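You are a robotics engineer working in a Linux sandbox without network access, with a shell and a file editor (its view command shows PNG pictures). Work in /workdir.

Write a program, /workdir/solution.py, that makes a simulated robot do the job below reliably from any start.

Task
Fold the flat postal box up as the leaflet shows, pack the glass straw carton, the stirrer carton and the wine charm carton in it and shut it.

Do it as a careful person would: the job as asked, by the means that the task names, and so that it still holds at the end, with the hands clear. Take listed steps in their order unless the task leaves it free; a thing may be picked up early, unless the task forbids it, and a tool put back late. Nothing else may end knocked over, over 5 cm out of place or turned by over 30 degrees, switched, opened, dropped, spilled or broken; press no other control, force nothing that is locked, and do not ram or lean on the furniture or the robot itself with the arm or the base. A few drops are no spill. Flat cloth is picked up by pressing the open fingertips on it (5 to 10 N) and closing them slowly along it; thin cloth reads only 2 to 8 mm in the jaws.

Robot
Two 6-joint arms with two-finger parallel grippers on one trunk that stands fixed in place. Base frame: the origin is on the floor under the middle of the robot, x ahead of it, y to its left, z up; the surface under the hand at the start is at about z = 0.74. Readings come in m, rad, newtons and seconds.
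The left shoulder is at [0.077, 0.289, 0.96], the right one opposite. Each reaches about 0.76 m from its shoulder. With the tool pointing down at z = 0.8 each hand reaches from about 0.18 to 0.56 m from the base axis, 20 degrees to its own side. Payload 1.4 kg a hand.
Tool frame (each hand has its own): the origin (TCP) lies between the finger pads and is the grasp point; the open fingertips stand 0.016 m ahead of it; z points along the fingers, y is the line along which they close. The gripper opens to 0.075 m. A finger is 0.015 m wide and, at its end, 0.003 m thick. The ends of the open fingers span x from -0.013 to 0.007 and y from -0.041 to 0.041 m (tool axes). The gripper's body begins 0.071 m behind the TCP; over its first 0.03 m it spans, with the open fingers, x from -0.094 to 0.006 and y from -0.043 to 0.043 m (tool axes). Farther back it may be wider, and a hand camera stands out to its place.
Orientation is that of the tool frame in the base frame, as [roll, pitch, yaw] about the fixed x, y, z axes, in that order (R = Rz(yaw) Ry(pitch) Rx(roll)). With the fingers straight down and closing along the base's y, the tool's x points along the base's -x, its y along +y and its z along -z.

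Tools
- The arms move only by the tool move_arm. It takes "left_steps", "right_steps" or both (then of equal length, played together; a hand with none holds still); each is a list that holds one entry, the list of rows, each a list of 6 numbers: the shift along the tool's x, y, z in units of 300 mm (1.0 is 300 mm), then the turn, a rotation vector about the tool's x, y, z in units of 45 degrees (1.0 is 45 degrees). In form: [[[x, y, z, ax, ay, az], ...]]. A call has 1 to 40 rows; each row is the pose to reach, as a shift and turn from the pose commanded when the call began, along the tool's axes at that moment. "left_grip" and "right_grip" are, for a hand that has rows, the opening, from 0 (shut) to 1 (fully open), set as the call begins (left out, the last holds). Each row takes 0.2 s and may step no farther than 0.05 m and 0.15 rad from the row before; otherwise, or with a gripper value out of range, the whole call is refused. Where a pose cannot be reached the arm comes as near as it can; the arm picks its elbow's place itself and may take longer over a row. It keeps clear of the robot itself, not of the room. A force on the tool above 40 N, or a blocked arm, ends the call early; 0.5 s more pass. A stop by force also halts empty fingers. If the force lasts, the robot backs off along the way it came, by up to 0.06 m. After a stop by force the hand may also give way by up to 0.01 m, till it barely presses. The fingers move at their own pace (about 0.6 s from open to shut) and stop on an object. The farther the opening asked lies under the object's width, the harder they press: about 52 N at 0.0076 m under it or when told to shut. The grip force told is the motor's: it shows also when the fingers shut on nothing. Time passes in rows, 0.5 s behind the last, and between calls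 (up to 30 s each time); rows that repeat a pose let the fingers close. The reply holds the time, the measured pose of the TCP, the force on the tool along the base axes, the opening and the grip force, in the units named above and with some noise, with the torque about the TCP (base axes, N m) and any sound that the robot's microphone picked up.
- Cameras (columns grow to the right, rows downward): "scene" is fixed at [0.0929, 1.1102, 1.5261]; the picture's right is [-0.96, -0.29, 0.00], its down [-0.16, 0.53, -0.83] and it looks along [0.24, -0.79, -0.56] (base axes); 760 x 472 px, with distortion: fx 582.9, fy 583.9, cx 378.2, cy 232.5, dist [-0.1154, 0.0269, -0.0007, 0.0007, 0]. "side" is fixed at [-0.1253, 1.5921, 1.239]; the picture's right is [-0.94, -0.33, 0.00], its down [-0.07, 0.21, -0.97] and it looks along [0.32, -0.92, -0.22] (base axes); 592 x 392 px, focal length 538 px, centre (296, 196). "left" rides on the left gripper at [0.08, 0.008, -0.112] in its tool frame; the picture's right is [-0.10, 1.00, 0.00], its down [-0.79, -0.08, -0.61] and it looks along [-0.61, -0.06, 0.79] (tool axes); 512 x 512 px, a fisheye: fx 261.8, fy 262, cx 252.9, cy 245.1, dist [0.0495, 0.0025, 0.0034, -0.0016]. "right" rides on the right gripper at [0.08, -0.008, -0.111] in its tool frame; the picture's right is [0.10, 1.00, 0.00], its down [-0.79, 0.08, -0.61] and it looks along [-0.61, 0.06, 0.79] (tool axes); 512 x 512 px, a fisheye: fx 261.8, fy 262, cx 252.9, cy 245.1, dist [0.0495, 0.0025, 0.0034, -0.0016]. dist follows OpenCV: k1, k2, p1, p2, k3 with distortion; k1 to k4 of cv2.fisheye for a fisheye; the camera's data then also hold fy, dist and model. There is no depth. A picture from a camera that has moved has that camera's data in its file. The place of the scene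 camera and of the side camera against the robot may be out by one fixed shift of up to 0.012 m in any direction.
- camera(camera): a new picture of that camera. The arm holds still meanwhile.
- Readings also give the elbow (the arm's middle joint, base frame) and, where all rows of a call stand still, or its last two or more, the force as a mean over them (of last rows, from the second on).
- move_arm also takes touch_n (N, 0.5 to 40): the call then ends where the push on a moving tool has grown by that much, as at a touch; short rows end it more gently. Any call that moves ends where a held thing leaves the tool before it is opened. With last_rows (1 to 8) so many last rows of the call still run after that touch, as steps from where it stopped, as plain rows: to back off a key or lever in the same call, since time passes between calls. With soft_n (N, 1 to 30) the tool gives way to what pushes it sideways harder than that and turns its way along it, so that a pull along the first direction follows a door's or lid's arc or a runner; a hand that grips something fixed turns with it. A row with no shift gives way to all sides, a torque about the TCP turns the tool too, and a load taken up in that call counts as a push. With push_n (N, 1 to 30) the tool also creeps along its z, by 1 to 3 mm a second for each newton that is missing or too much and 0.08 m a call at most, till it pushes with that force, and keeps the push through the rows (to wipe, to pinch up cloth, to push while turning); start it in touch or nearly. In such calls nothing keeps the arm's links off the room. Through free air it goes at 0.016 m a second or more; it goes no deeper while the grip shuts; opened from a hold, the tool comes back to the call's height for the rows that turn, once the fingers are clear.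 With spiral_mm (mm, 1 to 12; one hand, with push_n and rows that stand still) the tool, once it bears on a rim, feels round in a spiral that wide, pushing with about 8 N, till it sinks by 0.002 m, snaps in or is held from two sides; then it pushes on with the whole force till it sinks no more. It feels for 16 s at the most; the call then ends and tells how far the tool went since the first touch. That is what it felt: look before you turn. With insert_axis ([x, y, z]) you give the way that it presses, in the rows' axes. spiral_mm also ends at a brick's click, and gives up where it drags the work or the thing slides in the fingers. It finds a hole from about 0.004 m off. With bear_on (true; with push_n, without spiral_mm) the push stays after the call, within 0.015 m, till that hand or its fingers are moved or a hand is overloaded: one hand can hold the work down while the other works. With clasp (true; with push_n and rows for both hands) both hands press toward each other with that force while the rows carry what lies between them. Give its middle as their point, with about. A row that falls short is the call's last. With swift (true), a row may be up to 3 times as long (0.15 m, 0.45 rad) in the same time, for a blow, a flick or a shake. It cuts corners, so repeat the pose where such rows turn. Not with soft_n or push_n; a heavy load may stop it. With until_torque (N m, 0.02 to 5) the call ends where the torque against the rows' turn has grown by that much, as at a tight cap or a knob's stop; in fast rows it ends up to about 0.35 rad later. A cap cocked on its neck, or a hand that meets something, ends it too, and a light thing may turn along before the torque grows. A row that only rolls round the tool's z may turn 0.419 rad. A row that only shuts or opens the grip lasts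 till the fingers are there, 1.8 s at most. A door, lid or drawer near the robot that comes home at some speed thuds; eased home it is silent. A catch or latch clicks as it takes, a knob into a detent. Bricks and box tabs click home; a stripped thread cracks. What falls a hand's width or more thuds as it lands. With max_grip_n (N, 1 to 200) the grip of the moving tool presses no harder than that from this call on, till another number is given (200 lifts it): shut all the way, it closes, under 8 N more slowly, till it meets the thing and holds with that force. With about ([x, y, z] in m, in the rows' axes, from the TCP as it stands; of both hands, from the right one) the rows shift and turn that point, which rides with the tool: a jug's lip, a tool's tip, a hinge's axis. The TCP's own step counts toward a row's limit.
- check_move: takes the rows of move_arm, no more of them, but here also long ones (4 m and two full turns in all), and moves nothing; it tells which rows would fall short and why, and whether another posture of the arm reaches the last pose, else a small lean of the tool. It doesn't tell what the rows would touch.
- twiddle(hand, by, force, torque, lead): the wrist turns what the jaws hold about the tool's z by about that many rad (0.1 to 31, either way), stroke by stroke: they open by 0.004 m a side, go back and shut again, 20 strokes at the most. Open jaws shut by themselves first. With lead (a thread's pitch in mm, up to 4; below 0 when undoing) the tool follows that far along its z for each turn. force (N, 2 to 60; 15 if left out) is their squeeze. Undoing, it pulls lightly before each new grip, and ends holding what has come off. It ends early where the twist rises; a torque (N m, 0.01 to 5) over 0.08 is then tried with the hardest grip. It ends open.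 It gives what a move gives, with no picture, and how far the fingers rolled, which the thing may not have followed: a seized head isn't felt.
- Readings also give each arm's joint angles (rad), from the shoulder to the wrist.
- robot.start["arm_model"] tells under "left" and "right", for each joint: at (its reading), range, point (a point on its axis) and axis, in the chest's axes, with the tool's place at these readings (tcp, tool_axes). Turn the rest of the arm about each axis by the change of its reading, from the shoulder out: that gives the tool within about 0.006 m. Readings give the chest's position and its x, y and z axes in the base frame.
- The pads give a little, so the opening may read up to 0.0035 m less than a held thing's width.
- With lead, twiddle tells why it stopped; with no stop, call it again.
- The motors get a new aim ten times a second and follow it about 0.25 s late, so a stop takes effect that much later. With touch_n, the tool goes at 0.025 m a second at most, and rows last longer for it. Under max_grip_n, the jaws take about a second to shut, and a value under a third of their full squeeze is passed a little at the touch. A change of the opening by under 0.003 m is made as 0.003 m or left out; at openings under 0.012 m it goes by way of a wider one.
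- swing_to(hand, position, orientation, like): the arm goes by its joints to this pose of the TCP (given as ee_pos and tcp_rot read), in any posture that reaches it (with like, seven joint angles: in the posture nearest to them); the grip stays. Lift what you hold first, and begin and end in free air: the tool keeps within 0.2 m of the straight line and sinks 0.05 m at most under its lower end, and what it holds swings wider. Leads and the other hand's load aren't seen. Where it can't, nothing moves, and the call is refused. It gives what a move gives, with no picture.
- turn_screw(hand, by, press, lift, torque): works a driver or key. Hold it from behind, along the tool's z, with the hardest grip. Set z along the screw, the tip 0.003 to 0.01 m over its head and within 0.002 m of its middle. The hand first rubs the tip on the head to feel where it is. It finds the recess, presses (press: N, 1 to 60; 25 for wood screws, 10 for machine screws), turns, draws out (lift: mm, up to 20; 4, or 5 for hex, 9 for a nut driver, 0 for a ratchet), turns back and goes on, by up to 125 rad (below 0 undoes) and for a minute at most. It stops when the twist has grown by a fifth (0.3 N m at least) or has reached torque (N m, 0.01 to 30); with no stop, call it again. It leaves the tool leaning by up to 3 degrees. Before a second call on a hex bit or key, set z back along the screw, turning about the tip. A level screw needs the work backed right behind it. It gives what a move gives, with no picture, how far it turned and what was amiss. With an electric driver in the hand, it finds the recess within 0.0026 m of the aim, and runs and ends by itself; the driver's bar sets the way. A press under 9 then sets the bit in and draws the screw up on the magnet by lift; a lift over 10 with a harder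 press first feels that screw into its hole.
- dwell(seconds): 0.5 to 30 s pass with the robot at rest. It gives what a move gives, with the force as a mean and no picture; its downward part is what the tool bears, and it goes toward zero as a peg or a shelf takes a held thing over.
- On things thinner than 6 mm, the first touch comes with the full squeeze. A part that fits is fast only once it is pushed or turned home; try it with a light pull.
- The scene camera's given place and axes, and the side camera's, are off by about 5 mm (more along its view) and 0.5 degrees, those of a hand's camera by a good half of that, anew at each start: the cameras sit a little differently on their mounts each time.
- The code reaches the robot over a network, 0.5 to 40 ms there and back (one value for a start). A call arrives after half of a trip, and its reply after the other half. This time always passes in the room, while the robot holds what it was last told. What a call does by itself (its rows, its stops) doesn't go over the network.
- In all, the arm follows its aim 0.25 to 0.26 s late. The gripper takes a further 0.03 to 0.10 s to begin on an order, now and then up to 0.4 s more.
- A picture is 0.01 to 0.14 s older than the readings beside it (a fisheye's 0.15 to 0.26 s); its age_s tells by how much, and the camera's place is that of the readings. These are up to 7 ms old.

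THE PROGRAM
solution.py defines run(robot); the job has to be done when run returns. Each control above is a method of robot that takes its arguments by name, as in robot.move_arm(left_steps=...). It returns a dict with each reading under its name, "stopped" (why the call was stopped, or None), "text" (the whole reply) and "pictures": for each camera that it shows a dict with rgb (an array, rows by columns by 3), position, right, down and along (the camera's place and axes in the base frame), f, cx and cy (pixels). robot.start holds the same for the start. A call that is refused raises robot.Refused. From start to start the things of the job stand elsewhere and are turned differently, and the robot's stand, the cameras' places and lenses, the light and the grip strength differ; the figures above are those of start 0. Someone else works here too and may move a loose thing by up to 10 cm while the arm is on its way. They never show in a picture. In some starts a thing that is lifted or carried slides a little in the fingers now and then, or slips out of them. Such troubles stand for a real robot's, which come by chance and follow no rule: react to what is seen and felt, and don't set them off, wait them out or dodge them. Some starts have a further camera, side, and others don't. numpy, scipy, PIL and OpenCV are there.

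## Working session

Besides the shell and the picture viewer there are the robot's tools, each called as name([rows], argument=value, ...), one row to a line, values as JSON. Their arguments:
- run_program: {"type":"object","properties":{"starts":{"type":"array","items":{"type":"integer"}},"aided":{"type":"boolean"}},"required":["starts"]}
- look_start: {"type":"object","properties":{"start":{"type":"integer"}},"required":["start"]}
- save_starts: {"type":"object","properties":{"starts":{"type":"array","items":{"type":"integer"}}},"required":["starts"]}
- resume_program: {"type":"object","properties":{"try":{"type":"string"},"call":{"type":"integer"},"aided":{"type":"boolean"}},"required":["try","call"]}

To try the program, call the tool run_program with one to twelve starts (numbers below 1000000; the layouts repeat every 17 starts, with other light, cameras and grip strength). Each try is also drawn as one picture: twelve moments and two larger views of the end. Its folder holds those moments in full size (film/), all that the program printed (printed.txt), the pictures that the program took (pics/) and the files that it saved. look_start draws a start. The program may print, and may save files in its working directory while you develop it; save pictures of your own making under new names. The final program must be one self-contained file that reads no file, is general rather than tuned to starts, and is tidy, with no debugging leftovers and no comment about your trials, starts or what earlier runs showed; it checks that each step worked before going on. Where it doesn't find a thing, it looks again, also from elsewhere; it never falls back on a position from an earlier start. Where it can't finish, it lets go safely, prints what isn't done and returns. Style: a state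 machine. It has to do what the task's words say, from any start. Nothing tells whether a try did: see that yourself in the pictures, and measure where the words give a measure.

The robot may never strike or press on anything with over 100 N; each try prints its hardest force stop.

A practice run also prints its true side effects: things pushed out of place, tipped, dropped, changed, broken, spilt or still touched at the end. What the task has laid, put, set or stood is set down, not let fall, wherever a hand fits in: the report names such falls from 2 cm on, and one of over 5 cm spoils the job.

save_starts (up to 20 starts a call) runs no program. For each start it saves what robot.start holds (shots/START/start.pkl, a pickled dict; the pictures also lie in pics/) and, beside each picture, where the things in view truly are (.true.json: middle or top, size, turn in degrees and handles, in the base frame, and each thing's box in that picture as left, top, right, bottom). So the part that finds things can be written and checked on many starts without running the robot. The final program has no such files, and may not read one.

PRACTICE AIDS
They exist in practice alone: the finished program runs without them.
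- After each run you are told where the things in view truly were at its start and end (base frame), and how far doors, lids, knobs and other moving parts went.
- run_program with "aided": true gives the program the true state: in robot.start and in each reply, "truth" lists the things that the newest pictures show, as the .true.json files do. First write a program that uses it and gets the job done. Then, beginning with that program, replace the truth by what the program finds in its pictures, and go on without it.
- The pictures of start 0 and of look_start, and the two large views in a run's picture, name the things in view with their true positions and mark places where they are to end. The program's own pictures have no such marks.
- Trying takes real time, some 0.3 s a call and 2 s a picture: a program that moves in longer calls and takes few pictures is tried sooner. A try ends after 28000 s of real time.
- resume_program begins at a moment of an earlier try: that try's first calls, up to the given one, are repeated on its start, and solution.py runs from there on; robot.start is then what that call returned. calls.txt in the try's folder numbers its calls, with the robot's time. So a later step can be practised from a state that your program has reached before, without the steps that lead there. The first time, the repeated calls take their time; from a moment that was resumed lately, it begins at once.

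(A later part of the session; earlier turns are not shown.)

```bash
cd /workdir/dev; cat ops.py
```

```text
PARK={h:Way([0.33,0.08+0.3*s,0.97],DOWN) for h,s in SIDE.items()}
class Job:
    def __init__(s,b): s.b=b; s.world=World(np.eye(4)); s.seen={}; s.rng=np.random.default_rng(0); s.world.ang=b.ang
    def look(s):
        T={t['name']:t for t in s.b.truth}; s.seen.update(T); w=s.world
        if 'flat postal box' in T: w.B=true_box(s.b.truth)
        w.ang.update(s.b.angles); w.ang.update(getattr(s,'fixed',{})); w.things=[]
        for n,t in s.seen.items():
            if 'carton' in n and 'size' in t or 'tray' in n:
                h=np.array(t['size'])/2; w.things.append(block(pose(t['centre'],rz(t['yaw'])),-h,h))
    def arm_balls(s,h):
        b=s.b; return [balls(h,ik(h,T)[0],b.r[h+'_opening']) for T in (b.way[h].T,b.cmd[h])]
    def route(s,h,goal,opening):
        others=s.arm_balls(OTHER[h]); blocks=s.world.panels()+s.world.things; start=s.b.way[h]
        def room(q):
            P=balls(h,q,opening)
            return min(gaps(P,blocks).min(),gaps(P,SLAB).min()-0.01,(P[:,2]-RADII).min()-TABLE,min(apart(P,Q) for Q in others)-0.015),P[0]
        q0,q1=ik(h,start.T)[0],ik(h,goal.T)[0]; ends=[room(q0),room(q1)]
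        def path(via):
            qs=[q0]+via+[q1]; out=[]
            for a,c in zip(qs,qs[1:]):
                n=int(np.abs((c-a)*[1.5,1.5,1.3,1,1,0.6]).max()/0.07)+1; out+=[a+(c-a)*t for t in np.arange(1,n+1)/n]
            for q in out[len(out)//2::3]+out:
                r,p=room(q)
                if r<min(0.022,*(e+0.2*np.linalg.norm(p-k) for e,k in ends))-0.003: return None
            return [Way(app(T,goal.at),T[:3,:3],at=goal.at) for T in (links(h,q)[4] for q in out)]
        def raised(w,d):
            q,m=ik(h,w.shifted(np.array(d)).T); return np.clip(q,LIM[:,0]+0.08,LIM[:,1]-0.08)
        park=ik(h,PARK[h].T)[0]
        tries=[[]]+[v for z in (0.05,0.11,0.18) for a,c in [(raised(start,UP*z),raised(goal,UP*z))] for v in ([a],[c],[a,c],[a,park,c])]
        for k in range(150):
            jog=lambda:s.rng.normal([0,0.04*SIDE[h],0.1],0.06)
            via=tries[k] if k<len(tries) else [raised(start,jog())]+[park]*(k%2)+[raised(goal,jog())]
            ways=path(via)
            if ways: return ways
        raise Halt(f'no free way for the {h} arm {ends}')
    def travel(s,h,goal,grip=None,**kw):
        b=s.b; opening=max(b.r[h+'_opening'],0.075*(grip or 0)) if grip!=0 else 0
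        if grip==0 and b.grip[h]!=0: b.let_go(h,0.)
        b.move({h:s.route(h,goal,opening)},{} if grip is None else {h:grip},step=0.04,ang=0.14,**kw)
        if h in b.adrift: t=b.r['time']; b.swing(h,goal); log('(sync',h,f"{b.r['time']-t:.1f}s)")
    def park(s,h): s.travel(h,PARK[h])
    def done(s,c,k):
        s.lift(k.hand); s.look(); s.park(c.hand); s.park(k.hand); log('->',angles(s.b.truth),'call',s.b.calls)
    def press(s,h,w,force,grip=0):
        s.travel(h,w.shifted(UP*0.06),grip); s.b.move({h:[w.shifted(UP*0.012),w.shifted(UP*0.005),w.shifted(UP*0.001),w.shifted(0,-UP*3),w.shifted(0,-UP*force)]})
    def lift(s,h,z=0.06):
        w=s.b.way[h]; s.b.move({h:[w.shifted(0),w.shifted(0),w.shifted(UP*z)]})
    def begin(s,pair,tag,grip=0):
        (c,k),top=pair; b=s.b; h=c.hand; B=s.world.B
        log(tag,h,f'score {top:.1f} rooms {c.room*1e3:.0f} {k.room*1e3:.0f} {k.spare*1e3:.0f} F {k.force:.0f} z',c.ways[0].R[:,2]@B[:3,:3],'hold',app(inv(B),k.ways[0].p))
        s.park(h)
        if k.force: s.press(k.hand,k.ways[0],k.force)
        else: s.take(k)
        s.travel(h,c.ways[0],grip)
        return c,k
    def arc(s,name,angles,radial):
        """for each stage, the directions in which the hand makes up for its give, and by how much at most"""
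        R=s.world.B[:3,:3]; return [[(R@n,0.025),(R@d,radial)] for _,d,n,_ in (hinge(name,a) for a in angles)]
    def raise_edge(s,name):
        b=s.b; c,k=s.begin(edge_lifts(s.world,name),'lift '+name,1); h=c.hand; B=s.world.B; out=B[:3,:3]@hinge(name,{})[1]; edge=c.ways[2]; push=-edge.F@out
        b.move({k.hand:k.ways[0].shifted(0,-UP*k.force+out*push*0.4)}); s.watch=FAMILY[name][:3 if name in 'IP' else 1]; near=c.ways[1]
        def seat(push):
            down=-UP*min(6,push*0.6)
            b.move({h:[near,near.shifted(-UP*0.002,-UP*2),edge.shifted(0,-UP*3-out*min(push,6)),edge.shifted(0,down-out*min(push,7)),edge.shifted(0,down-out*push)]},step=0.005)
            off=b.at(h)-edge.p; s.trace+=f' seat {off@out*1e3:.1f} {off[2]*1e3:.1f} {s.now(1)}:'
            return edge.shifted(np.clip(off,-0.005,0.005)) if off@out>-0.012 else None
        def prime():
            w=seat(8); z0=b.at(h)[2]
            if not w: return
            for up in np.arange(-2.5,7,0.9):
                b.move({h:w.shifted(UP*0.002,UP*up-out*8)}); rise=b.at(h)[2]-z0; s.trace+=f' {rise*1e3:.1f}={s.now(1)}'
                if rise>(0.006 if name in 'IP' else 0.002): break
            b.move({h:[w.shifted(UP*rise,UP*(up-1)),w.shifted(UP*(rise+0.001)+out*0.012)]},step=0.004); s.trace+=' | '+s.now(1)
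        def lift(first,last):
            w=seat(push); ways=c.ways[2+first:last]; d=w and w.p-ways[0].p
            held=w and s.turn(h,[ways[0].shifted(d,edge.F)]+[x.shifted(d,x.F) for x in ways[1:]],s.normals(name,c.angles[2+first:last]),0.004,0.9)
            if held: b.wait(2); s.trace+=' held '+s.now()
            here=Way(b.at(h),edge.R,at=edge.at); b.way[h]=b.way[h].shifted(0) if held else here
            b.move({h:[here.shifted(out*0.02+UP*0.004)] if held else [here,here.shifted(UP*0.04),near.shifted(UP*0.04)]})
            log(s.trace,'|' if held else 'slip',s.now()); s.trace=''
            return held
        for attempt in range(4):
            s.trace=''; s.look()
            if name in 'IP':
                if lift(0,None): break
                continue
            if s.world.ang[name]>16: break
            if s.world.ang[name]<4:
                prime()
                if not lift(0,6): continue
            if lift(1,None): break
        b.move({h:b.way[h].shifted(UP*0.04)}); s.done(c,k)
    def now(s,d=0): return "/".join(f"{s.b.angles.get(n,np.nan):.{d}f}" for n in s.watch)
    def sweep(s,name):
        b=s.b; c,k=s.begin(sweeps(s.world,name),name); h=c.hand; B=s.world.B; s.trace=''; s.watch=[name]; last=c.ways[-1]; crease,_,_,axis=hinge(name,{})
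        b.move({h:c.ways[1:3]},step=0.008); ok=s.turn(h,c.ways[2:-2 if name in 'LR' else None],s.normals(name,c.angles[2:])); log(s.trace,ok); o=''
        def angle(p): d=app(inv(B),p)-crease; return np.degrees(np.arctan2(d[2],d@hinge(name,{})[1]))%360
        t0=b.r['time']; force=0.9
        if name in 'LR': b.move({h:c.ways[-2]},step=0.008)
        else: b.wait(6)
        while name in 'LR' and b.r['time']<t0+11:
            b.move({h:Way(last.p,last.R,last.F*force)}); short=angle(last.p)+3-angle(b.at(h)); o+=f' {short:.0f}/{force:.1f}/{true_angles(b.truth).get(name,0):.0f}'
            force=np.clip(force+0.04*short,0.3,1.25)
        log(o); n=5 if name in 'LR' else min(7,len(c.ways)-2)
        b.move({h:[x.shifted(0) for x in c.ways[-2:-n-1:-1]]+[c.ways[-n].shifted(UP*0.06)]}); s.done(c,k)
    def raise_lid(s):
        b=s.b; c,k=s.begin(lid_raises(s.world),'lid',0.4); h=c.hand; s.trace=''; s.watch=['B','D','lw','rw','lb','rb']
        b.move({h:c.ways[1]},step=0.012); b.let_go(h,0.,max_grip_n=12); ok=s.turn(h,c.ways[2:-2],s.normals('B',c.angles[2:-2]),0.015,0.8,4); log(s.trace,ok)
        b.wait(6); b.move({h:c.ways[-2]},step=0.012); b.let_go(h,0.35,max_grip_n=200); b.move({h:c.ways[-1]}); s.done(c,k)
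    def set_panel(s,name,target):
        b=s.b; c,k=s.begin(panel_sets(s.world,name,target),'set '+name,0.4); h=c.hand
        b.move({h:c.ways[1]},step=0.012); b.let_go(h,0.,max_grip_n=200); b.move({h:c.ways[2]},step=0.005); b.wait(2); log(angles(b.truth))
        b.let_go(h,0.27); b.move({h:c.ways[-1]}); s.done(c,k)
    def bend_lid(s):
        b=s.b; c,k=s.begin(lid_shuts(s.world),'bend'); h=c.hand; B=s.world.B; s.trace=''; s.watch=['B','D']; n=[a.get('D',0)<=36 for a in c.angles].index(False)
        b.move({h:c.ways[1:3]},step=0.008); ok=s.turn(h,c.ways[2:n],s.normals('D',c.angles[2:n]),0.02,0.5,3); log(s.trace,ok); b.wait(8)
        b.move({h:[w.shifted(0) for w in c.ways[n-2:1:-1]]+[c.ways[0]]}); s.done(c,k)
    def squeeze(s):
        b=s.b; pair,top=wing_squeezes(s.world); B=s.world.B; log('squeeze',top,[(c.hand,c.room,c.ways[0].R[:,2]@B[:3,:3]) for c in pair])
        for c in pair: s.travel(c.hand,c.ways[0],0)
        b.move({c.hand:c.ways[1:3] for c in pair},step=0.008); report(b,B,'touch',SIDE); ahead={h:np.zeros(3) for h in SIDE}
        for i in range(3,len(pair[0].ways)-1):
            for k in range(3):
                b.move({c.hand:c.ways[i].shifted(ahead[c.hand],c.ways[i].F) for c in pair},step=0.008); e={c.hand:b.at(c.hand)-c.ways[i].p for c in pair}
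                ii=lambda v:' '.join(f'{x:.0f}' for x in v@B[:3,:3]*1e3); s.watch=['B','D','lw','rw']; box=true_box(b.truth) if any(t['name']=='flat postal box' for t in b.truth) else B
                log(i,' | '.join(f'{ii(e[h])} ; {ii(ahead[h])}' for h in SIDE),'|',s.now(),'box',ii(box[:3,3]-B[:3,3]),f'{heading(box)-heading(B):.0f}')
                for h in SIDE: ahead[h]=np.clip(ahead[h]-0.7*e[h],-0.02,0.02)
                if max(map(np.linalg.norm,e.values()))<0.004: break
        log('call',b.calls); b.pic('scene','a'); b.move({c.hand:[c.ways[-2].shifted(0),c.ways[-1]] for c in pair},step=0.01); report(b,B,'free',()); b.wait(8); report(b,B,'free',()); s.look(); b.pic('scene','b'); log('call',b.calls)
    def shut(s):
        b=s.b; c,k=s.begin(lid_shuts(s.world),'shut'); h=c.hand; B=s.world.B; s.trace=''; s.watch=['B','D','lw','rw']
        b.move({h:c.ways[1:3]},step=0.008); ok=s.turn(h,c.ways[2:-6],s.normals('D',c.angles[2:-6]),0.016,0.5,8); log(s.trace,ok,'call',b.calls); s.trace=''; report(b,B,' ',(h,))
        if not ok: return
        w=b.way[k.hand]; b.move({k.hand:[w.shifted(0),w.shifted(UP*0.01),w.shifted(UP*0.02-B[:3,0]*0.07)]}); b.pic('scene','a')
        ok=s.turn(h,c.ways[-7:],s.normals('D',c.angles[-7:]),0.008,0.5,8); log(s.trace,ok,'call',b.calls); report(b,B,' ',(h,)); w=c.ways[-1]
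        if not ok: b.pic('scene','b'); return
        b.move({h:w.shifted(0,-UP*12)}); report(b,B,'pressed',(h,)); b.wait(5); b.pic('scene','b'); s.lift(h,0.12); report(b,B,'lifted',(h,)); b.wait(10); report(b,B,'free',(h,)); b.pic('scene','c')
    def arrange(s,plan,poses,walls='LR',least=0.):
        for p in [None]+poses:
            B=s.world.B if p is None else pose([*p[:2],TABLE],rz(p[2]))
            if plan(World(B,s.world.ang,s.world.things))[1]>least and (p is None or slides(s.world,B,walls).room>0.005): break
        else: raise Halt('no pose')
        if p: s.slide(B,walls)
    def slide(s,goal,walls):
        b=s.b; c=slides(s.world,goal,walls); h=c.hand; log('slide',h,f'{c.score():.1f} {c.room*1e3:.0f}')
        s.park(OTHER[h]); s.travel(h,c.ways[0],0.45); b.move({h:c.ways[1]},step=0.012); b.let_go(h,0.)
        b.move({h:[w.shifted(UP*0.003) for w in c.ways[2:-1]]+[c.ways[-2]]},step=0.015,ang=0.08); b.let_go(h,0.45); b.move({h:c.ways[-1]}); s.look()
        report(b,goal,'slid',(h,)); log('call',b.calls)
    def turn_ear(s,name):
        b=s.b; c,k=s.begin(ear_turns(s.world,name),name,0.4); h=c.hand; B=s.world.B; o=''
        b.move({h:c.ways[1]},step=0.012); b.let_go(h,0.)
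        for w in c.ways[2:10]:
            b.move({h:w.shifted(0,-UP*2)}); A=true_angles(b.truth); o+=f' {A.get(name,0):.0f}/{A.get(PANELS[name][0],0):.0f}'
        log(o); b.wait(8); report(b,B,'held',SIDE)
        b.move({h:c.ways[10]}); report(b,B,'back',(h,)); b.let_go(h,0.3); report(b,B,'open',(h,)); b.move({h:c.ways[11]},step=0.015); s.done(c,k)
    def follow(s,h,ways,axes,grips=None,step=0.008,slip=1.):
        """go through the ways, making up for the give of the arm along the axes"""
        b=s.b; ahead=np.zeros(len(axes[0]))
        for i,w in enumerate(ways):
            D,most=map(np.array,zip(*axes[i]))
            for k in range(5):
                ahead=np.clip(ahead,-most,most)
                b.move({h:Way(w.p+ahead@D,w.R,w.F,w.at,w.M)},{h:grips[i]} if grips and k==0 else {},step=step); e=D@(b.at(h)-w.p)
                s.trace+=f' {"." if k else ""}{s.now()}({e[0]*1e3:.0f},{e[1]*1e3:.0f};{ahead[0]*1e3:.0f})'
                if e[1]<-slip: return False
                ahead-=0.7*e
                if np.linalg.norm(e[most>0.01])<0.004+0.001*k: break
        return True
    def turn(s,h,ways,normals,step=0.006,keep=0.6,most=8.):
        """push a panel along the ways, in steps from where the hand has got to, with as much force as it takes"""
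        b=s.b; length=np.r_[0,np.cumsum([np.linalg.norm(c.p-app(a.T,c.at)) for a,c in zip(ways,ways[1:])])]; end=length[-1]
        def path(x):
            k=np.interp(x,length,np.arange(len(ways))); i=min(int(k),len(ways)-2)
            return mix(ways[i],ways[i+1],k-i),unit(normals[i]+(normals[i+1]-normals[i])*(k-i))
        aim,extra,off=0.,0.,np.zeros(3)
        for k in range(int(end/step*1.6)+12):
            w,n=path(aim); (w0,_),(w1,_)=path(min(aim,end-0.002)-0.004),path(aim+0.002); t=unit(w1.p-app(w0.T,w1.at))
            sense=(ik(h,w1.T)[0]-ik(h,w0.T)[0])/0.002 if k else None
            b.move({h:Way(w.p+off,w.R,w.F+n*extra,w.at,w.M)},sense=sense,step=step*1.5); e=b.at(h)-w.p; lag=-e@t; aside=e+lag*t
            s.trace+=f' {s.now()}({-lag*1e3:.0f},{np.linalg.norm(aside)*1e3:.0f};{extra:.1f})'
            if np.linalg.norm(aside)>0.016 or lag<-0.025: return False
            if aim==end and lag<0.003: return True
            J=jac(h,b.read(h))[:3]; stiffness=max(200,1/((n@J)**2/STIFF).sum())
            if k: extra=np.clip(extra+0.6*stiffness*lag,-3,most)
            off=aside*keep; aim=min(max(aim-lag,0)+step,end)
        return False
    def normals(s,name,angles): return [s.world.B[:3,:3]@hinge(name,a)[2] for a in angles]
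    def roll_front(s):
        b=s.b; c,k=s.begin(front_rolls(s.world),'front'); h=c.hand; B=s.world.B; n=len(DIE)
        for w in c.ways[1:-n]: b.move({h:w},step=0.008); report(b,B,' ',(h,))
        log('call',b.calls)
        s.follow(h,c.ways[-n:],[[(UP,0.025),(B[:3,0],0 if d[6] else 0.025),(B[:3,1],0.008)] for d in DIE],[d[3]/0.075 for d in DIE],0.005)
        log('call',b.calls)
        return c,k
    def take(s,c):
        s.travel(c.hand,c.ways[0],0.55); s.b.move({c.hand:c.ways[1]},step=0.012); s.b.let_go(c.hand,0.)
    def leave(s,c):
        s.b.let_go(c.hand,0.55); s.b.move({c.hand:c.ways[0]})
    def sweep_lid(s,bend):
        b=s.b; c,k=s.begin(lid_sweeps(s.world,bend),'lid'); h=c.hand; s.trace=''; s.watch=['B','D','P']
        b.move({h:c.ways[1:3]},step=0.008); ok=s.turn(h,c.ways[2:],s.normals('P',c.angles[2:]),0.016,0.5,3); log(s.trace,ok)
        if not ok: raise Halt('lid')
        b.wait(8); b.move({h:[w.shifted(0) for w in c.ways[-2:4:-1]]+[c.ways[5].shifted(UP*0.03+s.world.B[:3,0]*0.02)]}); s.done(c,k)
    def turn_lid(s,name,top=108):
        b=s.b; c,k=s.begin(lid_turns(s.world,name,top),name,0.53); h=c.hand; B=s.world.B; o=''; s.watch=[name,'B','D']
        b.move({h:c.ways[1]},step=0.012); b.let_go(h,0.)
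        for w in c.ways[2:9]:
            b.move({h:w}); o+=' '+s.now()
        log(o); b.wait(8); report(b,B,'held',SIDE)
        b.move({h:c.ways[9]}); report(b,B,'back',(h,)); b.let_go(h,0.4); b.move({h:c.ways[10]},step=0.015); s.done(c,k)
    def raise_flap(s):
        b=s.b; c,k=s.begin(flap_raises(s.world),'raise',0.53); h=c.hand; B=s.world.B; o=''; s.watch=['B','D','P']
        b.move({h:c.ways[1]},step=0.012); b.let_go(h,0.)
        for w in c.ways[2:12]:
            b.move({h:w},step=0.012); o+=' '+s.now()+'(%.0f,%.0f)'%tuple(((b.at(h)-w.p)@B[:3,:3]*1e3)[::2])
        log(o); b.wait(8); report(b,B,'held',SIDE)
        b.move({h:c.ways[12:14]}); report(b,B,'back',(h,)); b.let_go(h,0.4); b.move({h:c.ways[14]},step=0.015); s.done(c,k)
    def jaw_lift(s,name,top=56,G=11,N=24,A=6):
        b=s.b; c=jaw_lifts(s.world,name); h=c.hand; L=WIDTH[name]; N=min(N,c.force); s.watch=[name]
        log('jaw',name,h,c.key,f'{c.room*1e3:.0f} N {c.force:.0f}'); s.park(OTHER[h]); s.travel(h,c.ways[0],1)
        for stage in range(5):
            s.look(); rest=max(s.world.ang[name],0); B=s.world.B; o=B[:3,:3]@hinge(name,{})[1]
            if rest>16: break
            way=lambda *a,**k:jaw_way(name,*c.key,*a,**k).within(B); a=min(0.069-L*np.cos(np.radians(rest)),0.048); path=jaw_path(L,a,rest,top); r0=path[0][1]; first=way(a,r0,0.075); low=(0,-2*(r0<0))
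            b.move({h:[first.shifted(UP*0.06),first.shifted(UP*0.012),first.shifted(UP*0.005),first.shifted(UP*0.001),way(a,r0,0.075,2,(0,low[1]/2)),way(a,r0,0.075,14,low)]})
            def state():
                T=b.T(h); y=T[:3,1]*c.key[1]; w=b.r[h+'_opening']; p=app(T,[b.way[h].at[0],-c.key[1]*w/2,0.015])-first.p
                return f'[{s.now()} w{w*1e3:.1f} r{np.degrees(np.arcsin(y[2])):.0f} p{p@o*1e3:.0f} G{b.r[h+"_grasp_force"]:.0f}]'
            t=f'rest {rest:.0f} a {a*1e3:.0f} '
            if rest<45: b.let_go(h,0.,max_grip_n=5); t+=state(); w=b.r[h+'_opening']; a=w-L*np.cos(np.radians(rest)); path=jaw_path(L,a,rest,top)
            for i,(angle,roll,w,f) in enumerate(path):
                stick=angle-roll<53 and rest<45
                b.move({h:way(a,roll,w,N,(0,f),A*np.interp(angle,[25,50],[1,0.3]))},{h:0. if stick else w/0.075},max_grip_n=G+0.4*(i%2)); t+=f' {angle:.0f}/{w*1e3:.0f}'+state()
                if b.r[h+'_opening']<w-0.012 or roll>15: break
            if b.r[h+'_opening']<w-0.012: b.let_go(h,0.9)
            else: b.wait(6 if angle>140 else 3)
            log(t,'held',state())
            last=b.way[h]; back=path[0]
            for angle,roll,w,f in path[i::-3][1:4] if angle>100 else []: b.move({h:way(a,roll,w,N*0.6)},{h:min(w+0.004,0.075)/0.075})
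            b.move({h:way(a,roll,0.075,3)},{h:1.},max_grip_n=200); b.move({h:[way(a,roll,0.075),way(a,roll*0.5,0.075).shifted(UP*0.06)]}); report(b,B,'free',())
        log('call',b.calls)
    def tuck(s):
        b=s.b; c,k=s.begin(tucks(s.world),'tuck'); h=c.hand; B=s.world.B; s.trace=''; s.watch=['B','D','P']
        b.move({h:c.ways[1:3]},step=0.008); b.pic('side'); s.follow(h,c.ways[3:-8],[[(B[:3,0],0.012),(UP,0.012),(B[:3,1],0.012)]]*20,step=0.01); log(s.trace,'call',b.calls); s.trace=''; report(b,B,' ',(h,))
        s.follow(h,c.ways[-8:],[[(B[:3,0],0.03),(UP,0.015),(B[:3,1],0.012)]]*8,step=0.006); log(s.trace,'call',b.calls); report(b,B,'in',SIDE); b.pic('scene','a')
        w=c.ways[-1]; b.move({h:[Way(b.at(h),w.R),w.shifted(-B[:3,0]*0.02+UP*0.01),w.shifted(-B[:3,0]*0.03+UP*0.06)]},step=0.006); report(b,B,'off',(h,)); b.wait(3); report(b,B,'off',(h,))
        s.lift(k.hand); s.park(k.hand); top=Way(app(B,[-0.05,0,0.057]),w.R)
        b.move({h:[top.shifted(UP*0.07),top.shifted(UP*0.04)]}); b.move({h:[top.shifted(UP*0.02,-UP*5),top.shifted(0,-UP*8),top.shifted(0,-UP*14)]},step=0.005); report(b,B,'pressed',(h,)); b.wait(5); b.pic('scene','b')
        s.lift(h,0.1); report(b,B,'lifted',(h,)); b.wait(20); report(b,B,'free',(h,)); b.pic('scene','c')
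    def horn(s):
        b=s.b; (c,k),top=horn_shuts(s.world); h,g=c.hand,k.hand; B=s.world.B; s.trace=''; s.watch=['B','D','P']; axes=lambda a,z:[[(B[:3,0],a),(UP,z),(B[:3,1],0.01)]]*20
        log('horn',h,top,app(inv(B),c.ways[-1].p),app(inv(B),k.ways[0].p)); s.park(h); b.let_go(g,0.3); b.let_go(g,0.005/0.075); s.press(g,k.ways[0],k.force,None); s.travel(h,c.ways[0],0)
        b.move({h:c.ways[1:3]},step=0.008); s.follow(h,c.ways[3:-8],axes(0.012,0.012),step=0.01); log(s.trace,'call',b.calls); s.trace=''; report(b,B,' ',SIDE)
        for i,w in enumerate(c.ways[-8:-2]):
            s.follow(h,[w.shifted(0,w.F*(1+0.4*i))],axes(0.012,0.025)); report(b,B,'down',SIDE)
            if i in (1,4): b.pic('side','ab'[i>1])
        log('call',b.calls); w0=k.ways[0]
        b.move({g:[w0.shifted(0),w0.shifted(UP*0.004),w0.shifted(UP*0.01-B[:3,0]*0.02),w0.shifted(UP*0.04-B[:3,0]*0.06)]},step=0.01); report(b,B,'out',SIDE)
        for w in c.ways[-2:]: s.follow(h,[w.shifted(0,w.F*3)],axes(0.012,0.025)); report(b,B,'down',(h,))
        b.move({h:w.shifted(0,-UP*12)}); report(b,B,'pressed',(h,)); b.wait(5); s.lift(h,0.12); report(b,B,'lifted',(h,)); b.wait(20); report(b,B,'free',(h,)); s.park(g); s.park(h); b.pic('scene','c'); report(b,B,'free',())
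```

```bash
cd /workdir/dev; cat cam.py fit.py util.py cal6.py cal4.py; cat calfix.py; cat show.py lg.sh
```

```text
import numpy as np, cv2
class Cam:
    def __init__(s,p):
        s.rgb=p.get('rgb'); s.pos=np.array(p['position'],float)
        R=np.array([p['right'],p['down'],p['along']],float); u,_,vt=np.linalg.svd(R); s.R=u@vt
        s.f=np.array([p['f'],p.get('fy',p['f'])]); s.c=np.array([p['cx'],p['cy']])
        s.model=p.get('model','pinhole'); s.dist=np.array(p.get('dist',[0]*5),float)
    def project(s,P):
        X=(np.asarray(P,float)-s.pos)@s.R.T
        k=s.dist
        if s.model=='fisheye':
            r=np.hypot(X[...,0],X[...,1])+1e-12; t=np.arctan2(r,X[...,2]); t2=t*t
            xy=X[...,:2]*(t*(1+t2*(k[0]+t2*(k[1]+t2*(k[2]+t2*k[3]))))/r)[...,None]
        else:
            z=np.maximum(X[...,2],1e-3); x=np.clip(X[...,0]/z,-1.5,1.5); y=np.clip(X[...,1]/z,-1.5,1.5); r2=x*x+y*y
            g=1+r2*(k[0]+r2*(k[1]+r2*k[4]))
            xy=np.stack([x*g+2*k[2]*x*y+k[3]*(r2+2*x*x),y*g+k[2]*(r2+2*y*y)+2*k[3]*x*y],-1)
        return xy*s.f+s.c
    def rays(s,uv):
        uv=np.asarray(uv,float); xy=(uv-s.c)/s.f; k=s.dist
        if s.model=='fisheye':
            td=np.linalg.norm(xy,axis=-1)+1e-12; t=td.copy()
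            for _ in range(10):
                t2=t*t; t=td/(1+t2*(k[0]+t2*(k[1]+t2*(k[2]+t2*k[3]))))
            d=np.concatenate([xy*(np.sin(t)/td)[...,None],np.cos(t)[...,None]],-1)
        else:
            x0,y0=xy[...,0],xy[...,1]; x,y=x0,y0
            for _ in range(10):
                r2=x*x+y*y; g=1+r2*(k[0]+r2*(k[1]+r2*k[4]))
                x,y=(x0-2*k[2]*x*y-k[3]*(r2+2*x*x))/g,(y0-k[2]*(r2+2*y*y)-2*k[3]*x*y)/g
            d=np.stack([x,y,np.ones_like(x)],-1); d/=np.linalg.norm(d,axis=-1,keepdims=True)
        return d@s.R
    def on_plane(s,uv,z):
        d=s.rays(uv); return s.pos+d*((z-s.pos[2])/d[...,2])[...,None]
from scipy.ndimage import gaussian_filter1d
# ---- straight pieces of the flat blank that show in a picture
def flat_lines():
    half=[(-0.188,0),(-0.188,0.040),(-0.191,0.042),(-0.191,0.072),(-0.188,0.074),(-0.188,0.0975),(-0.1363,0.0985),None,
          (-0.132,0.1035),(-0.132,0.1425),(-0.112,0.1535),(-0.0732,0.1535),(-0.0732,0.1548),(0.0732,0.1548),(0.0732,0.1535),(0.112,0.1535),(0.132,0.1425),(0.132,0.108),None,
          (0.143,0.112),(0.156,0.125),(0.171,0.135),(0.187,0.142),(0.249,0.142),(0.266,0.097),None,(0.273,0.090),(0.318,0.078),(0.318,0)]
    L=[(a,b,0) for a,b in zip(half,half[1:]) if a and b and np.hypot(a[0]-b[0],a[1]-b[1])>0.01]
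    L+=[((u,0),(u,v),1) for u,v in ((-0.0766,0.034),(0.0766,0.098),(0.1297,0.095),(0.273,0.088),(-0.133,0.096))]
    L+=[((-0.07,0.1015),(0.07,0.1015),1),((0.138,0.097),(0.264,0.097),1),((-0.0732,0.106),(-0.0732,0.15),1),((0.0732,0.106),(0.0732,0.15),1)]
    L+=[((b[0],-b[1]),(a[0],-a[1]),k) for a,b,k in L]
    A=[];Bb=[];K=[]
    for a,b,k in L:
        a,b=np.array(a),np.array(b); n=max(1,int(round(np.linalg.norm(b-a)/0.016)))
        for i in range(n): A.append(a+(b-a)*(i+0.1)/n); Bb.append(a+(b-a)*(i+0.9)/n); K.append(k)
    return np.array(A),np.array(Bb),np.array(K)
FA,FB,FK=flat_lines()
def features(rgb):
    im=rgb.astype(np.float32)+3; L=np.log(im); lum=np.log(im.mean(2))
    s=cv2.GaussianBlur(L,(0,0),1.0); rg=s[...,0]-s[...,1]; gb=s[...,1]-s[...,2]
    ok=((s[...,0]-s[...,2]>0.25)&(rg>0.06)&(rg<0.5)&(gb<0.75)&(s.mean(2)>np.log(45))).astype(np.uint8)
    ok=cv2.morphologyEx(ok,cv2.MORPH_CLOSE,np.ones((5,5),np.uint8)); ok=cv2.erode(ok,np.ones((5,5),np.uint8))
    return np.dstack([lum,L[...,0]-L[...,1],L[...,1]-L[...,2],ok.astype(np.float32)])
def profiles(feat,pa,pb,R,step=0.5):
    t=pb-pa; n=np.stack([t[:,1],-t[:,0]],-1); n/=np.linalg.norm(n,axis=1,keepdims=True)+1e-9
    off=np.arange(-R,R+1e-6,step); s=np.linspace(0,1,7)
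    uv=(pa[:,None,None]+t[:,None,None]*s[None,:,None,None]+n[:,None,None]*off[None,None,:,None]).astype(np.float32)
    uv=uv.reshape(-1,len(off),2)
    p=cv2.remap(feat,uv[...,0],uv[...,1],cv2.INTER_LINEAR).reshape(len(pa),7,len(off),4)
    return p.mean(1),n,off
def flat_response(cam,feat,B,R):
    out=np.stack([-(FB-FA)[:,1],(FB-FA)[:,0]],-1); out/=np.linalg.norm(out,axis=1,keepdims=True)
    c=app(inv(B),cam.pos); facing=((c[:2]-FA)*out).sum(1)>0
    w=np.where((FK==0)&facing,CARD/2,CARD)
    a,b=np.c_[FA,w],np.c_[FB,w]; mid=(a+b)/2
    pa,pb=cam.project(app(B,a)),cam.project(app(B,b))
    p,n,off=profiles(feat,pa,pb,R)
    px=((cam.project(app(B,mid+np.c_[out,0*w]*0.001))-cam.project(app(B,mid)))*n).sum(1)
    ok=p[...,3]>0.99
    step=gaussian_filter1d(p[...,1],2.4,axis=1,order=1)*2.4*2.5*np.sign(px)[:,None]
    r=np.tanh(step/0.05)
    for lo,hi,s in ((0,0.6,2.4),(0.6,1.1,3.6),(1.1,2,6),(2,99,10)):
        m=(FK==1)&(np.abs(px)>=lo)&(np.abs(px)<hi)
        if m.any(): r[m]=np.tanh(gaussian_filter1d(p[m,:,0],s,axis=1,order=2,truncate=5)*s*s/0.04)
    return mid,n,off,np.where(ok,r,0),ok,px
def moved(B,d,about):
    R=rotvec(d[3:6]); return pose(about+d[:3]-R@about,R)@B
def climb(J,off,resp,sigma,rng,rounds=5,n=500):
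    """the change of the parameters under which the pieces, moved by J, meet the most response"""
    idx=np.arange(len(J)); mean=np.zeros(len(sigma)); Lc=np.diag(sigma); st=off[1]-off[0]
    for k in range(rounds):
        d=mean+rng.standard_normal((n,len(sigma)))@Lc.T; d[0]=mean
        spread=np.sqrt(np.median(((J@Lc)**2).sum(1))); blur=max(0.5,0.22*spread)
        r=gaussian_filter1d(np.maximum(resp,0)**2,blur/st,axis=1,mode='constant')*np.sqrt(1+(blur/1.5)**2)
        i=np.clip(np.rint((d@J.T-off[0])/st).astype(int),0,len(off)-1)
        sc=r[idx,i].sum(1)-0.5*((d/sigma)**2).sum(1)
        top=d[np.argsort(-sc)[:n//16]]; mean=top[:n//40].mean(0)
        Lc=np.linalg.cholesky(0.8*np.cov(top.T)+0.08*Lc@Lc.T)
    return mean
def peaks(off,resp,centre,win):
    g=resp*np.exp(-0.5*((off[None]-centre[:,None])/win)**2); i=np.clip(g.argmax(1),1,len(off)-2); k=np.arange(len(i))
    for _ in range(4): i=np.clip(i+np.argmax(np.stack([resp[k,i-1],resp[k,i]+1e-9,resp[k,i+1]]),0)-1,1,len(off)-2)
    a,b,c=resp[k,i-1],resp[k,i],resp[k,i+1]
    return off[i]+np.clip(0.5*(a-c)/np.minimum(a-2*b+c,-1e-6),-1,1)*(off[1]-off[0]),b
def fit_flat(cam,B,sigma,about,seed=0):
    feat=features(cam.rgb); rng=np.random.default_rng(seed); sigma=np.array(sigma); B0=B
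    def lin(B,R):
        mid,n,off,resp,ok,px=flat_response(cam,feat,B,R); p0=cam.project(app(B,mid))
        J=np.stack([((cam.project(app(moved(B,e*1e-4,about),mid))-p0)*n).sum(1)/1e-4 for e in np.eye(6)],1)
        return J,off,resp,ok,px
    for R,sc in ((45,1),(20,0.35),(10,0.12)):
        J,off,resp,ok,px=lin(B,R); m=ok.any(1)
        B=moved(B,climb(J[m],off,resp[m],sigma*sc,rng),about)
    for win in (3,2,1.5,1.5):
        J,off,resp,ok,px=lin(B,16); e,s=peaks(off,resp,np.zeros(len(J)),win); seen=ok[:,len(off)//2]
        d=np.zeros(6)
        for _ in range(4):
            w=seen*np.clip(s,0,1)**2/(1+((e-J@d)/0.8)**2)**2/0.5**2
            H=J.T@(J*w[:,None])+np.diag(1/sigma**2); d=np.linalg.solve(H,J.T@(w*e))
        B=moved(B,d,about)
    good=seen&(s>0.25)&(np.abs(e-J@d)<1.5)
    return B,H,good.sum(),seen.sum(),np.where(good,(e-J@d)/px,np.nan)
import pickle,json,glob
import numpy as np,cv2
from kin import *
from cam import *
exec(open('/workdir/dev/model.py').read())
np.set_printoptions(precision=3,suppress=True,linewidth=170)
def start(s):
    d=pickle.load(open(f'/workdir/shots/{s}/start.pkl','rb')); T={}
    for f in glob.glob(f'/workdir/shots/{s}/pics/*.true.json'):
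        for t in json.load(open(f))['things']: T[t['name']]=t
    return d,T
def box_of(T):
    b=T['flat postal box']; P=[];Q=[]
    ref={'left side':(0,0.1015),'right side':(0,-0.1015),'front wall':(-0.0766,0),'back wall':(0.0766,0),'wall top':(-0.1296,0),'lid':(0.1297,0),'left front ear':(-0.0732,0.1288),'right front ear':(-0.0732,-0.1288),'left back ear':(0.0732,0.1288),'right back ear':(0.0732,-0.1288),'inner wall':(-0.1363,0)}
    for n,p in ref.items():
        t=T.get('flat postal box '+n)
        if t and abs(t['pivot'][2]-0.7415)<0.0012: P.append(p);Q.append(t['pivot'][:2])
    P.append((0,0));Q.append(b['centre'][:2]); P=np.array(P)@[1,1j];Q=np.array(Q)@[1,1j]
    r=((Q-Q.mean())*np.conj(P-P.mean())).sum(); a=np.angle(r) if len(P)>2 else np.radians(b['yaw']+90); c=Q.mean()-np.exp(1j*a)*P.mean()
    return pose([c.real,c.imag,0.74],rz(np.degrees(a)))
exec(open('/workdir/dev/fit.py').read())
def load(run,n): 
    return pickle.load(open(glob.glob(f'/workdir/runs/{run}*/{n}.pkl')[0],'rb'))
def draw(cam,B,ang={},im=None,col=(0,255,0)):
    im=cam.rgb[...,::-1].copy() if im is None else im
    for n,T in panel_poses(ang).items():
        P=np.array(PANELS[n][3]); P=np.concatenate([np.linspace(a,b,6) for a,b in zip(P,np.roll(P,-1,0))])
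        uv=cam.project(app(B@T,np.c_[P,np.full(len(P),CARD/2)])); cv2.polylines(im,[np.int32(np.clip(uv,-2000,2000)*16)],True,col,1,cv2.LINE_AA,4)
    return im
from cal3 import *
exec(open('arm.py').read())
def calib(O):
    x=ARM_MEAN.copy()
    for it in range(5):
        A=[np.diag(1/ARM_SIGMA)];Y=[(ARM_MEAN-x)/ARM_SIGMA];RR=[]
        for o in O:
            c=np.array(o['cam']['position']); q=bent(o['h'],o['q'],np.tanh(o['lag']/0.003))
            def f(x):
                E=real_pose(o['h'],x,q)@small(x[12:])@inv(o['Tt']); return np.r_[app(E,c)-c,logrot(E[:3,:3])]
            r=f(x); J=np.stack([(f(x+e*1e-5)-r)/1e-5 for e in np.eye(18)],1)
            W=np.linalg.cholesky(np.linalg.inv(np.linalg.inv(o['H'])*4+np.diag([0.0004**2]*3+[0.0005**2]*3))).T
            A.append(W@J);Y.append(-W@r); RR.append(r[:3]+np.cross(r[3:],o['Tm'][:3,3]-c))
        x=x+np.linalg.lstsq(np.vstack(A),np.concatenate(Y),rcond=None)[0]
    return x,np.array(RR)
def tips(rgb,guess):
    g=np.log(rgb.astype(np.float32).mean(2)+3); out=[]
    for u,v in guess:
        w=cv2.getRectSubPix(g,(41,41),(float(round(u)),float(round(v)+8))); w=cv2.resize(np.exp(w),None,fx=5,fy=5,interpolation=cv2.INTER_CUBIC)
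        lo,hi=np.percentile(w,5),np.percentile(w[:80],50)
        if hi<2*lo: return None
        n,lab=cv2.connectedComponents(np.uint8(w<(lo+hi)/2)); k=np.bincount(lab[-1][lab[-1]>0],minlength=1).argmax()
        ys,xs=np.nonzero(lab==k)
        if k==0 or ys.min()==0: return None
        top=np.sort(ys)[:150].mean(); m=np.abs(ys-top-8)<8
        out.append([(xs[m].mean()-102)/5+round(u),(top-102)/5+round(v)+8])
    return np.array(out)
CAL={}
for run in ('010_start0','010_start13','010_start9'):
    for h in SIDE:
        O=[o for o in out if o['run']==run and o['h']==h and o['g']>70 and o['i']<26]
        x,RR=calib(O); CAL[run[9:],h]=x
        uv=[]
        for o in O:
            p=load(run,f"{h}{o['i']:02d}")['p']; cam=Cam(p); t=tips(p['rgb'],cam.project(app(o['Tm'],[[0.006,-0.039,0.016],[0.006,0.039,0.016]])))
            if t is not None: uv.append(t)
        m=np.median(uv,0); M=small(x[12:])@inv(o['Tm']); d=cam.rays(m)@M[:3,:3].T; c=app(M,cam.pos); P=c+d*((0.016-c[2])/d[:,2])[:,None]
        print(run,h,RR.std(0)*1e3,'mount',x[12:]*1e3,len(uv),np.median(np.abs(uv-m),0).ravel(),'tips',P[:,:2].ravel()*1e3)
open('calfix.py','w').write('CAL='+repr({k:np.round(v,5).tolist() for k,v in CAL.items()})+'\n')
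from cal3 import *
def chain(h,q,E):
    """E: (7,6) small transforms before each joint / at the tool, in base axes at zero pose"""
    s=SIDE[h]
    T=pose([0.06,0.3*s,0.96])@small(E[0])@pose([0,0,0],rotvec([0,0,-s*q[0]]))
    T=T@pose([0.02,0,0])@small(E[1])@pose([0,0,0],rotvec([0,q[1],0]))
    T=T@pose([0,0,0.264])@small(E[2])@pose([0,0,0],rotvec([0,q[2]-np.pi/2,0]))
    T=T@pose([0.245,0,0.06])@small(E[3])@pose([0,0,0],rotvec([0,q[3],0]))
    T=T@pose([0.074,0,0])@small(E[4])@pose([0,0,0],rotvec([0,0,s*(q[4]-np.pi/2)]))
    T=T@small(E[5])@pose([0,0,0],rotvec([-s*q[5],0,0])@R0)
    return T@pose([0.044,0,0.1663])@small(E[6])
def design(o):
    h,q=o['h'],o['q']; c=np.array(o['cam']['position']); T0=o['Tm']; cols=[]
    Tz=chain(h,q,np.zeros((7,6)))
    def d(T): D=T@inv(Tz); return np.r_[app(D,c)-c,logrot(D[:3,:3])]/1e-5
    Jq=np.stack([d(chain(h,q+e*1e-5,np.zeros((7,6)))) for e in np.eye(6)],1)
    Jg=np.stack([d(chain(h,q,e.reshape(7,6)*1e-5)) for e in np.eye(42)],1)
    D=o['Tt']@inv(T0); y=np.r_[app(D,c)-c,logrot(D[:3,:3])]
    return Jq,Jg,y
for o in out: o['Jq'],o['Jg'],o['y']=design(o)
groups=[[o for o in out if o['run']==run and o['h']==h and o['g']>70 and o['i']<26] for run in ('010_start0','010_start13','010_start9') for h in SIDE]
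def A_of(o): return np.hstack([o['Jq'],o['Jg'],o['Jq']*np.tanh(o['lag']/0.003),o['Jq']*o['G']])
names=['dq','base t','base r','link t','link r','tool t','tool r','lash','grav','noise t','noise r']
def prior(s):
    e=np.zeros((7,6)); e[0]=[s[1]]*3+[s[2]]*3; e[1:6]=[s[3]]*3+[s[4]]*3; e[6]=[s[5]]*3+[s[6]]*3
    return np.r_[[s[0]]*6,e.ravel(),[s[7]]*6,[s[8]]*6]
def nll(ls,ret=False):
    s=np.exp(ls); P=prior(s); tot=0; X=[]
    for O in groups:
        W=[np.linalg.cholesky(np.linalg.inv(np.linalg.inv(o['H'])*4+np.diag([s[9]**2]*3+[s[10]**2]*3))).T for o in O]
        A=np.vstack([w@o['A'] for w,o in zip(W,O)])*P; y=np.concatenate([w@o['y'] for w,o in zip(W,O)])
        M=A.T@A+np.eye(len(P)); x=np.linalg.solve(M,A.T@y); r=y-A@x
        tot+=0.5*(r@r+x@x)+0.5*np.linalg.slogdet(M)[1]-sum(np.log(np.diag(w)).sum() for w in W); X.append(x*P)
    return X if ret else tot
for o in out: o['A']=A_of(o)
from scipy.optimize import minimize
s0=np.log([0.03,0.005,0.005,0.002,0.005,0.003,0.005,0.002,0.002,0.0005,0.001])
if __name__=='__main__':
  for it in range(2):
    r=minimize(nll,s0,method='L-BFGS-B',bounds=[(-11,0)]*11); s0=r.x; print(r.fun,dict(zip(names,np.round(np.exp(r.x)*1e3,2))))
    X=nll(r.x,True)
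    for g,(O,x) in enumerate(zip(groups,X)):
        R=[]
        for o in O:
            e=o['y']-o['A']@x; c=np.array(o['cam']['position']); R.append(np.r_[e[:3]+np.cross(e[3:],o['Tm'][:3,3]-c),e[3:]])
        R=np.array(R); groups[g]=[o for o,e in zip(O,R) if np.linalg.norm(e[:3])<0.004]
        if it: print(len(O),'rms',R.std(0)*1e3,'\n  dq',np.degrees(x[:6]),'base',x[6:12]*1e3,'tool',x[42:48]*1e3,'\n  lash',x[48:54]*1e3,'grav',x[54:]*1e3); print(np.round(x[12:42].reshape(5,6)*1e3,0).astype(int).tolist())
CAL={('0', 'left'): [0.01101, -0.00343, 0.01005, 0.03533, 0.03961, 0.00054, 0.01082, -0.00193, -0.00337, -0.00438, -0.01065, -0.00069, -0.00168, 0.00058, -0.00105, -0.00304, -0.00136, -0.00017], ('0', 'right'): [-0.01057, 0.00881, -0.00483, -0.03237, -0.04239, -0.02994, -0.00915, -0.00345, -0.00152, -0.00521, -0.01918, -0.00067, 0.0006, 0.00081, 0.00101, 0.00097, -0.00608, -0.00105], ('13', 'left'): [-0.00083, 0.01163, -0.00915, -0.03639, -0.01154, -0.01669, -0.01085, 0.00104, -0.00274, 0.00035, -0.01877, 6e-05, 0.00027, 0.00229, -0.00286, -0.00668, -0.00269, -0.00017], ('13', 'right'): [0.00148, -0.00182, 0.00357, 0.01122, 0.00917, -0.05987, 0.00481, 0.00264, -0.00265, -0.00227, -0.01144, 9e-05, -0.00072, -0.00011, -0.00517, 0.00119, -0.00553, -0.00163], ('9', 'left'): [0.00036, -0.0042, 0.00294, -0.03911, -0.00358, -0.00966, -0.01005, 0.00021, -0.00385, 0.00169, -0.01565, -2e-05, -0.00674, 0.002, 0.00673, -0.00419, -0.00239, -0.00024], ('9', 'right'): [-0.00391, 0.00404, 0.00225, 0.02803, -0.00527, -0.02077, 0.00705, 0.00045, -0.00145, -0.00579, -0.01621, -0.00025, 0.00188, 0.0001, 0.00088, -0.00854, -0.00192, -0.0006]}
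import sys,glob,pickle,cv2,numpy as np
# show.py run name[:x0,y0,x1,y1] ... -> v/a.png
run=sorted(glob.glob('/workdir/runs/*'))[-1] if sys.argv[1]=='-' else glob.glob(f'/workdir/runs/{int(sys.argv[1]):03d}_*')[0]
H=int(sys.argv[2]); cols=int(sys.argv[3]); ims=[]
for a in sys.argv[4:]:
    n,_,c=a.partition(':')
    if n.startswith('film'):
        im=cv2.imread(sorted(glob.glob(f'{run}/film/*'))[int(n[4:])])
    else: d=pickle.load(open(f'{run}/{n}.pkl','rb')); im=(d['p'] if 'p' in d else d if 'rgb' in d else list(d['pictures'].values())[0])['rgb'][...,::-1]
    if c: x0,y0,x1,y1=map(int,c.split(',')); im=im[y0:y1,x0:x1]
    im=cv2.resize(np.ascontiguousarray(im),(int(im.shape[1]*H/im.shape[0]),H),interpolation=cv2.INTER_CUBIC)
    cv2.putText(im,n,(4,16),0,0.55,(0,255,255),2); ims.append(im)
rows=[np.hstack(ims[i:i+cols]) for i in range(0,len(ims),cols)]; W=max(r.shape[1] for r in rows)
cv2.imwrite('/workdir/v/a.png',np.vstack([np.pad(r,((0,0),(0,W-r.shape[1]),(0,0))) for r in rows]))
#!/bin/sh
cat $(ls -d /workdir/runs/* | sort | tail -1)/log.txt
```

```bash
cd /workdir; tail -32 runs/041_start0/solution.py | cut -c1-330; echo; cat runs/041_start0/log.txt | cut -c1-260 | tail -40
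```

```text
        for i,w in enumerate(ways):
            for k in range(2):
                b.move({h:Way(w.p+ahead,w.R,w.F,w.at,w.M)},{h:grips[i]} if grips and k==0 else {},step=step); e=b.at(h)-w.p
                if loud is not None: report(b,loud,f' {ahead@loud[:3,:3]*1e3}',(h,))
                if free and free[i] is not None: e-=free[i]*(e@free[i]); ahead-=free[i]*(ahead@free[i])*0.5
                if np.linalg.norm(e)<0.003: break
                ahead=np.clip(ahead-0.7*e,-0.025,0.025)
                if np.linalg.norm(e)<0.006: break
    def roll_front(s):
        b=s.b; c,k=s.begin(front_rolls(s.world),'front'); h=c.hand; B=s.world.B; n=len(DIE)
        for w in c.ways[1:-n]: b.move({h:w},step=0.008); report(b,B,' ',(h,))
        log('call',b.calls)
        s.follow(h,c.ways[-n:],[d[3]/0.075 for d in DIE],[B[:3,0] if d[6] else None for d in DIE],B,0.005)
        log('call',b.calls)
        return c,k
START='0'; RESUME=(37,250)
def experiment(b):
    j=Job(b); j.look(); w=j.world; B=w.B; h='right'; k='left'
    c=b.way[h]; R=c.R; sg=np.sign(R[:,1]@B[:3,0]); outer=TIP-[0,sg*0.02,0]
    p=app(B,[-0.0766-0.0015,0,0.003])
    b.move({h:Way(p,R,-UP*5,outer)},step=0.005); report(b,B,'down',(h,))
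    j.lift(k,0.015); report(b,B,'lifted',(h,))
    for o in (0.030,0.02,0.012):
        b.move({h:Way(p,R,-UP*5,TIP-[0,sg*max(o,0.01)/2,0])},{h:o/0.075},step=0.005); report(b,B,'close',(h,)); log(b.r['text'][-200:] if 'click' in b.r['text'] else '',b.r[h+'_grasp_force'])
    j.look(); c=top_presses(w,k,j.arm_balls(h)); log(c.room,c.ways[0].R[:,2]@B[:3,:3],app(inv(B),c.ways[0].p)); t=c.ways[0]
    j.travel(k,t.shifted(UP*0.025)); b.move({k:[t.shifted(UP*0.008),t.shifted(UP*0.003),t.shifted(0,-UP*3)]}); log('call',b.calls)
    for f in (8,14,20,26):
        b.move({k:t.shifted(0,-UP*f)}); report(b,B,'press',SIDE); log('CLICK' if 'click' in b.r['text'] else '',b.r[h+'_grasp_force'])
    b.let_go(h,0.); report(b,B,'clamp',SIDE); log('CLICK' if 'click' in b.r['text'] else '',b.r[h+'_grasp_force'])
    b.pic('scene','a')
    b.let_go(h,0.6); report(b,B,'open',(h,)); j.lift(k,0.02); report(b,B,'up',(h,)); j.park(k); b.let_go(h,1.); j.lift(h,0.08); report(b,B,'up',(h,))
    b.pic('scene','b')

(slip stop)
down t=496 | r (-79 -0 7) e(-1 -0 4) F(1 -1 -8) g40 | box -1 -0 1 -0 0 F=88 T=38 I=101 L=85 R=85 lf=89 lb=80 rb=77
(slip stop)
lifted t=500 | r (-80 -1 7) e(-1 -1 4) F(1 -1 -8) g40 | box -1 -0 1 -0 0 F=88 T=38 I=101 L=85 R=85 lf=89 lb=79 rb=77
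close t=501 | r (-74 -1 6) e(4 -1 3) F(-1 0 -6) g31 | box 4 -1 1 -0 0 F=89 T=38 I=114 L=86 R=86 lf=90 lb=79 rb=77
 5.2
close t=502 | r (-71 -1 7) e(7 -1 4) F(-1 1 -6) g22 | box 5 -1 1 -0 0 F=90 T=41 I=121 L=87 R=87 lf=90 lb=79 rb=77
 13.2
close t=502 | r (-70 -1 6) e(8 -1 3) F(-2 1 -5) g14 | box 7 -1 2 -0 0 F=90 T=49 I=123 L=87 R=87 lf=90 lb=79 rb=77
 14.3
0.006469221166958396 [-0.2404  0.2432 -0.9397] [-0.066  -0.0754  0.058 ]
call 260
press t=516 | l (-66 -73 58) e(0 3 0) F(-1 -1 -8) g0 | r (-71 -1 6) e(7 -1 3) F(-2 1 -4) g13 | box 7 -1 2 -0 0 F=90 T=55 I=120 L=88 R=88 lf=90 lb=79 rb=77
 5.4
press t=518 | l (-66 -72 58) e(1 3 -0) F(-1 -1 -14) g0 | r (-71 -1 6) e(7 -1 3) F(-2 1 -4) g13 | box 7 -1 2 -0 0 F=90 T=56 I=119 L=88 R=88 lf=90 lb=79 rb=77
 5.2
press t=519 | l (-64 -73 56) e(2 3 -2) F(-1 -1 -20) g0 | r (-71 -1 6) e(7 -1 3) F(-2 1 -4) g12 | box 7 -1 1 -0 0 F=90 T=69 I=108 L=88 R=88 lf=90 lb=79 rb=77
 3.3
press t=520 | l (-63 -72 55) e(3 4 -3) F(-1 -1 -25) g0 | r (-71 -1 6) e(7 -1 3) F(-2 1 -4) g12 | box 7 -1 1 -0 0 F=90 T=69 I=108 L=88 R=88 lf=90 lb=79 rb=77
 3.4
clamp t=521 | l (-63 -71 54) e(3 4 -4) F(-1 -1 -26) g0 | r (-73 -1 6) e(5 -1 3) F(-1 1 -5) g8 | box 7 -1 2 -0 1 F=90 T=70 I=110 L=88 R=88 lf=90 lb=79 rb=76 B=-1
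 51.9
open t=522 | r (-85 0 7) e(-7 0 4) F(3 -2 -7) g45 | box 7 -1 1 -0 0 F=90 T=81 I=98 L=89 R=89 lf=90 lb=79 rb=76 heard:click, click
up t=526 | r (-85 1 7) e(-7 1 4) F(3 -2 -7) g45 | box 7 -1 1 -0 0 F=90 T=81 I=98 L=89 R=89 lf=90 lb=79 rb=76
up t=534 | r (-80 -1 76) e(-2 -1 -7) F(0 1 2) g75 | box 14 -1 1 -0 0 F=90 T=81 I=98 L=89 R=89 lf=90 lb=79 rb=76
calls 272
```

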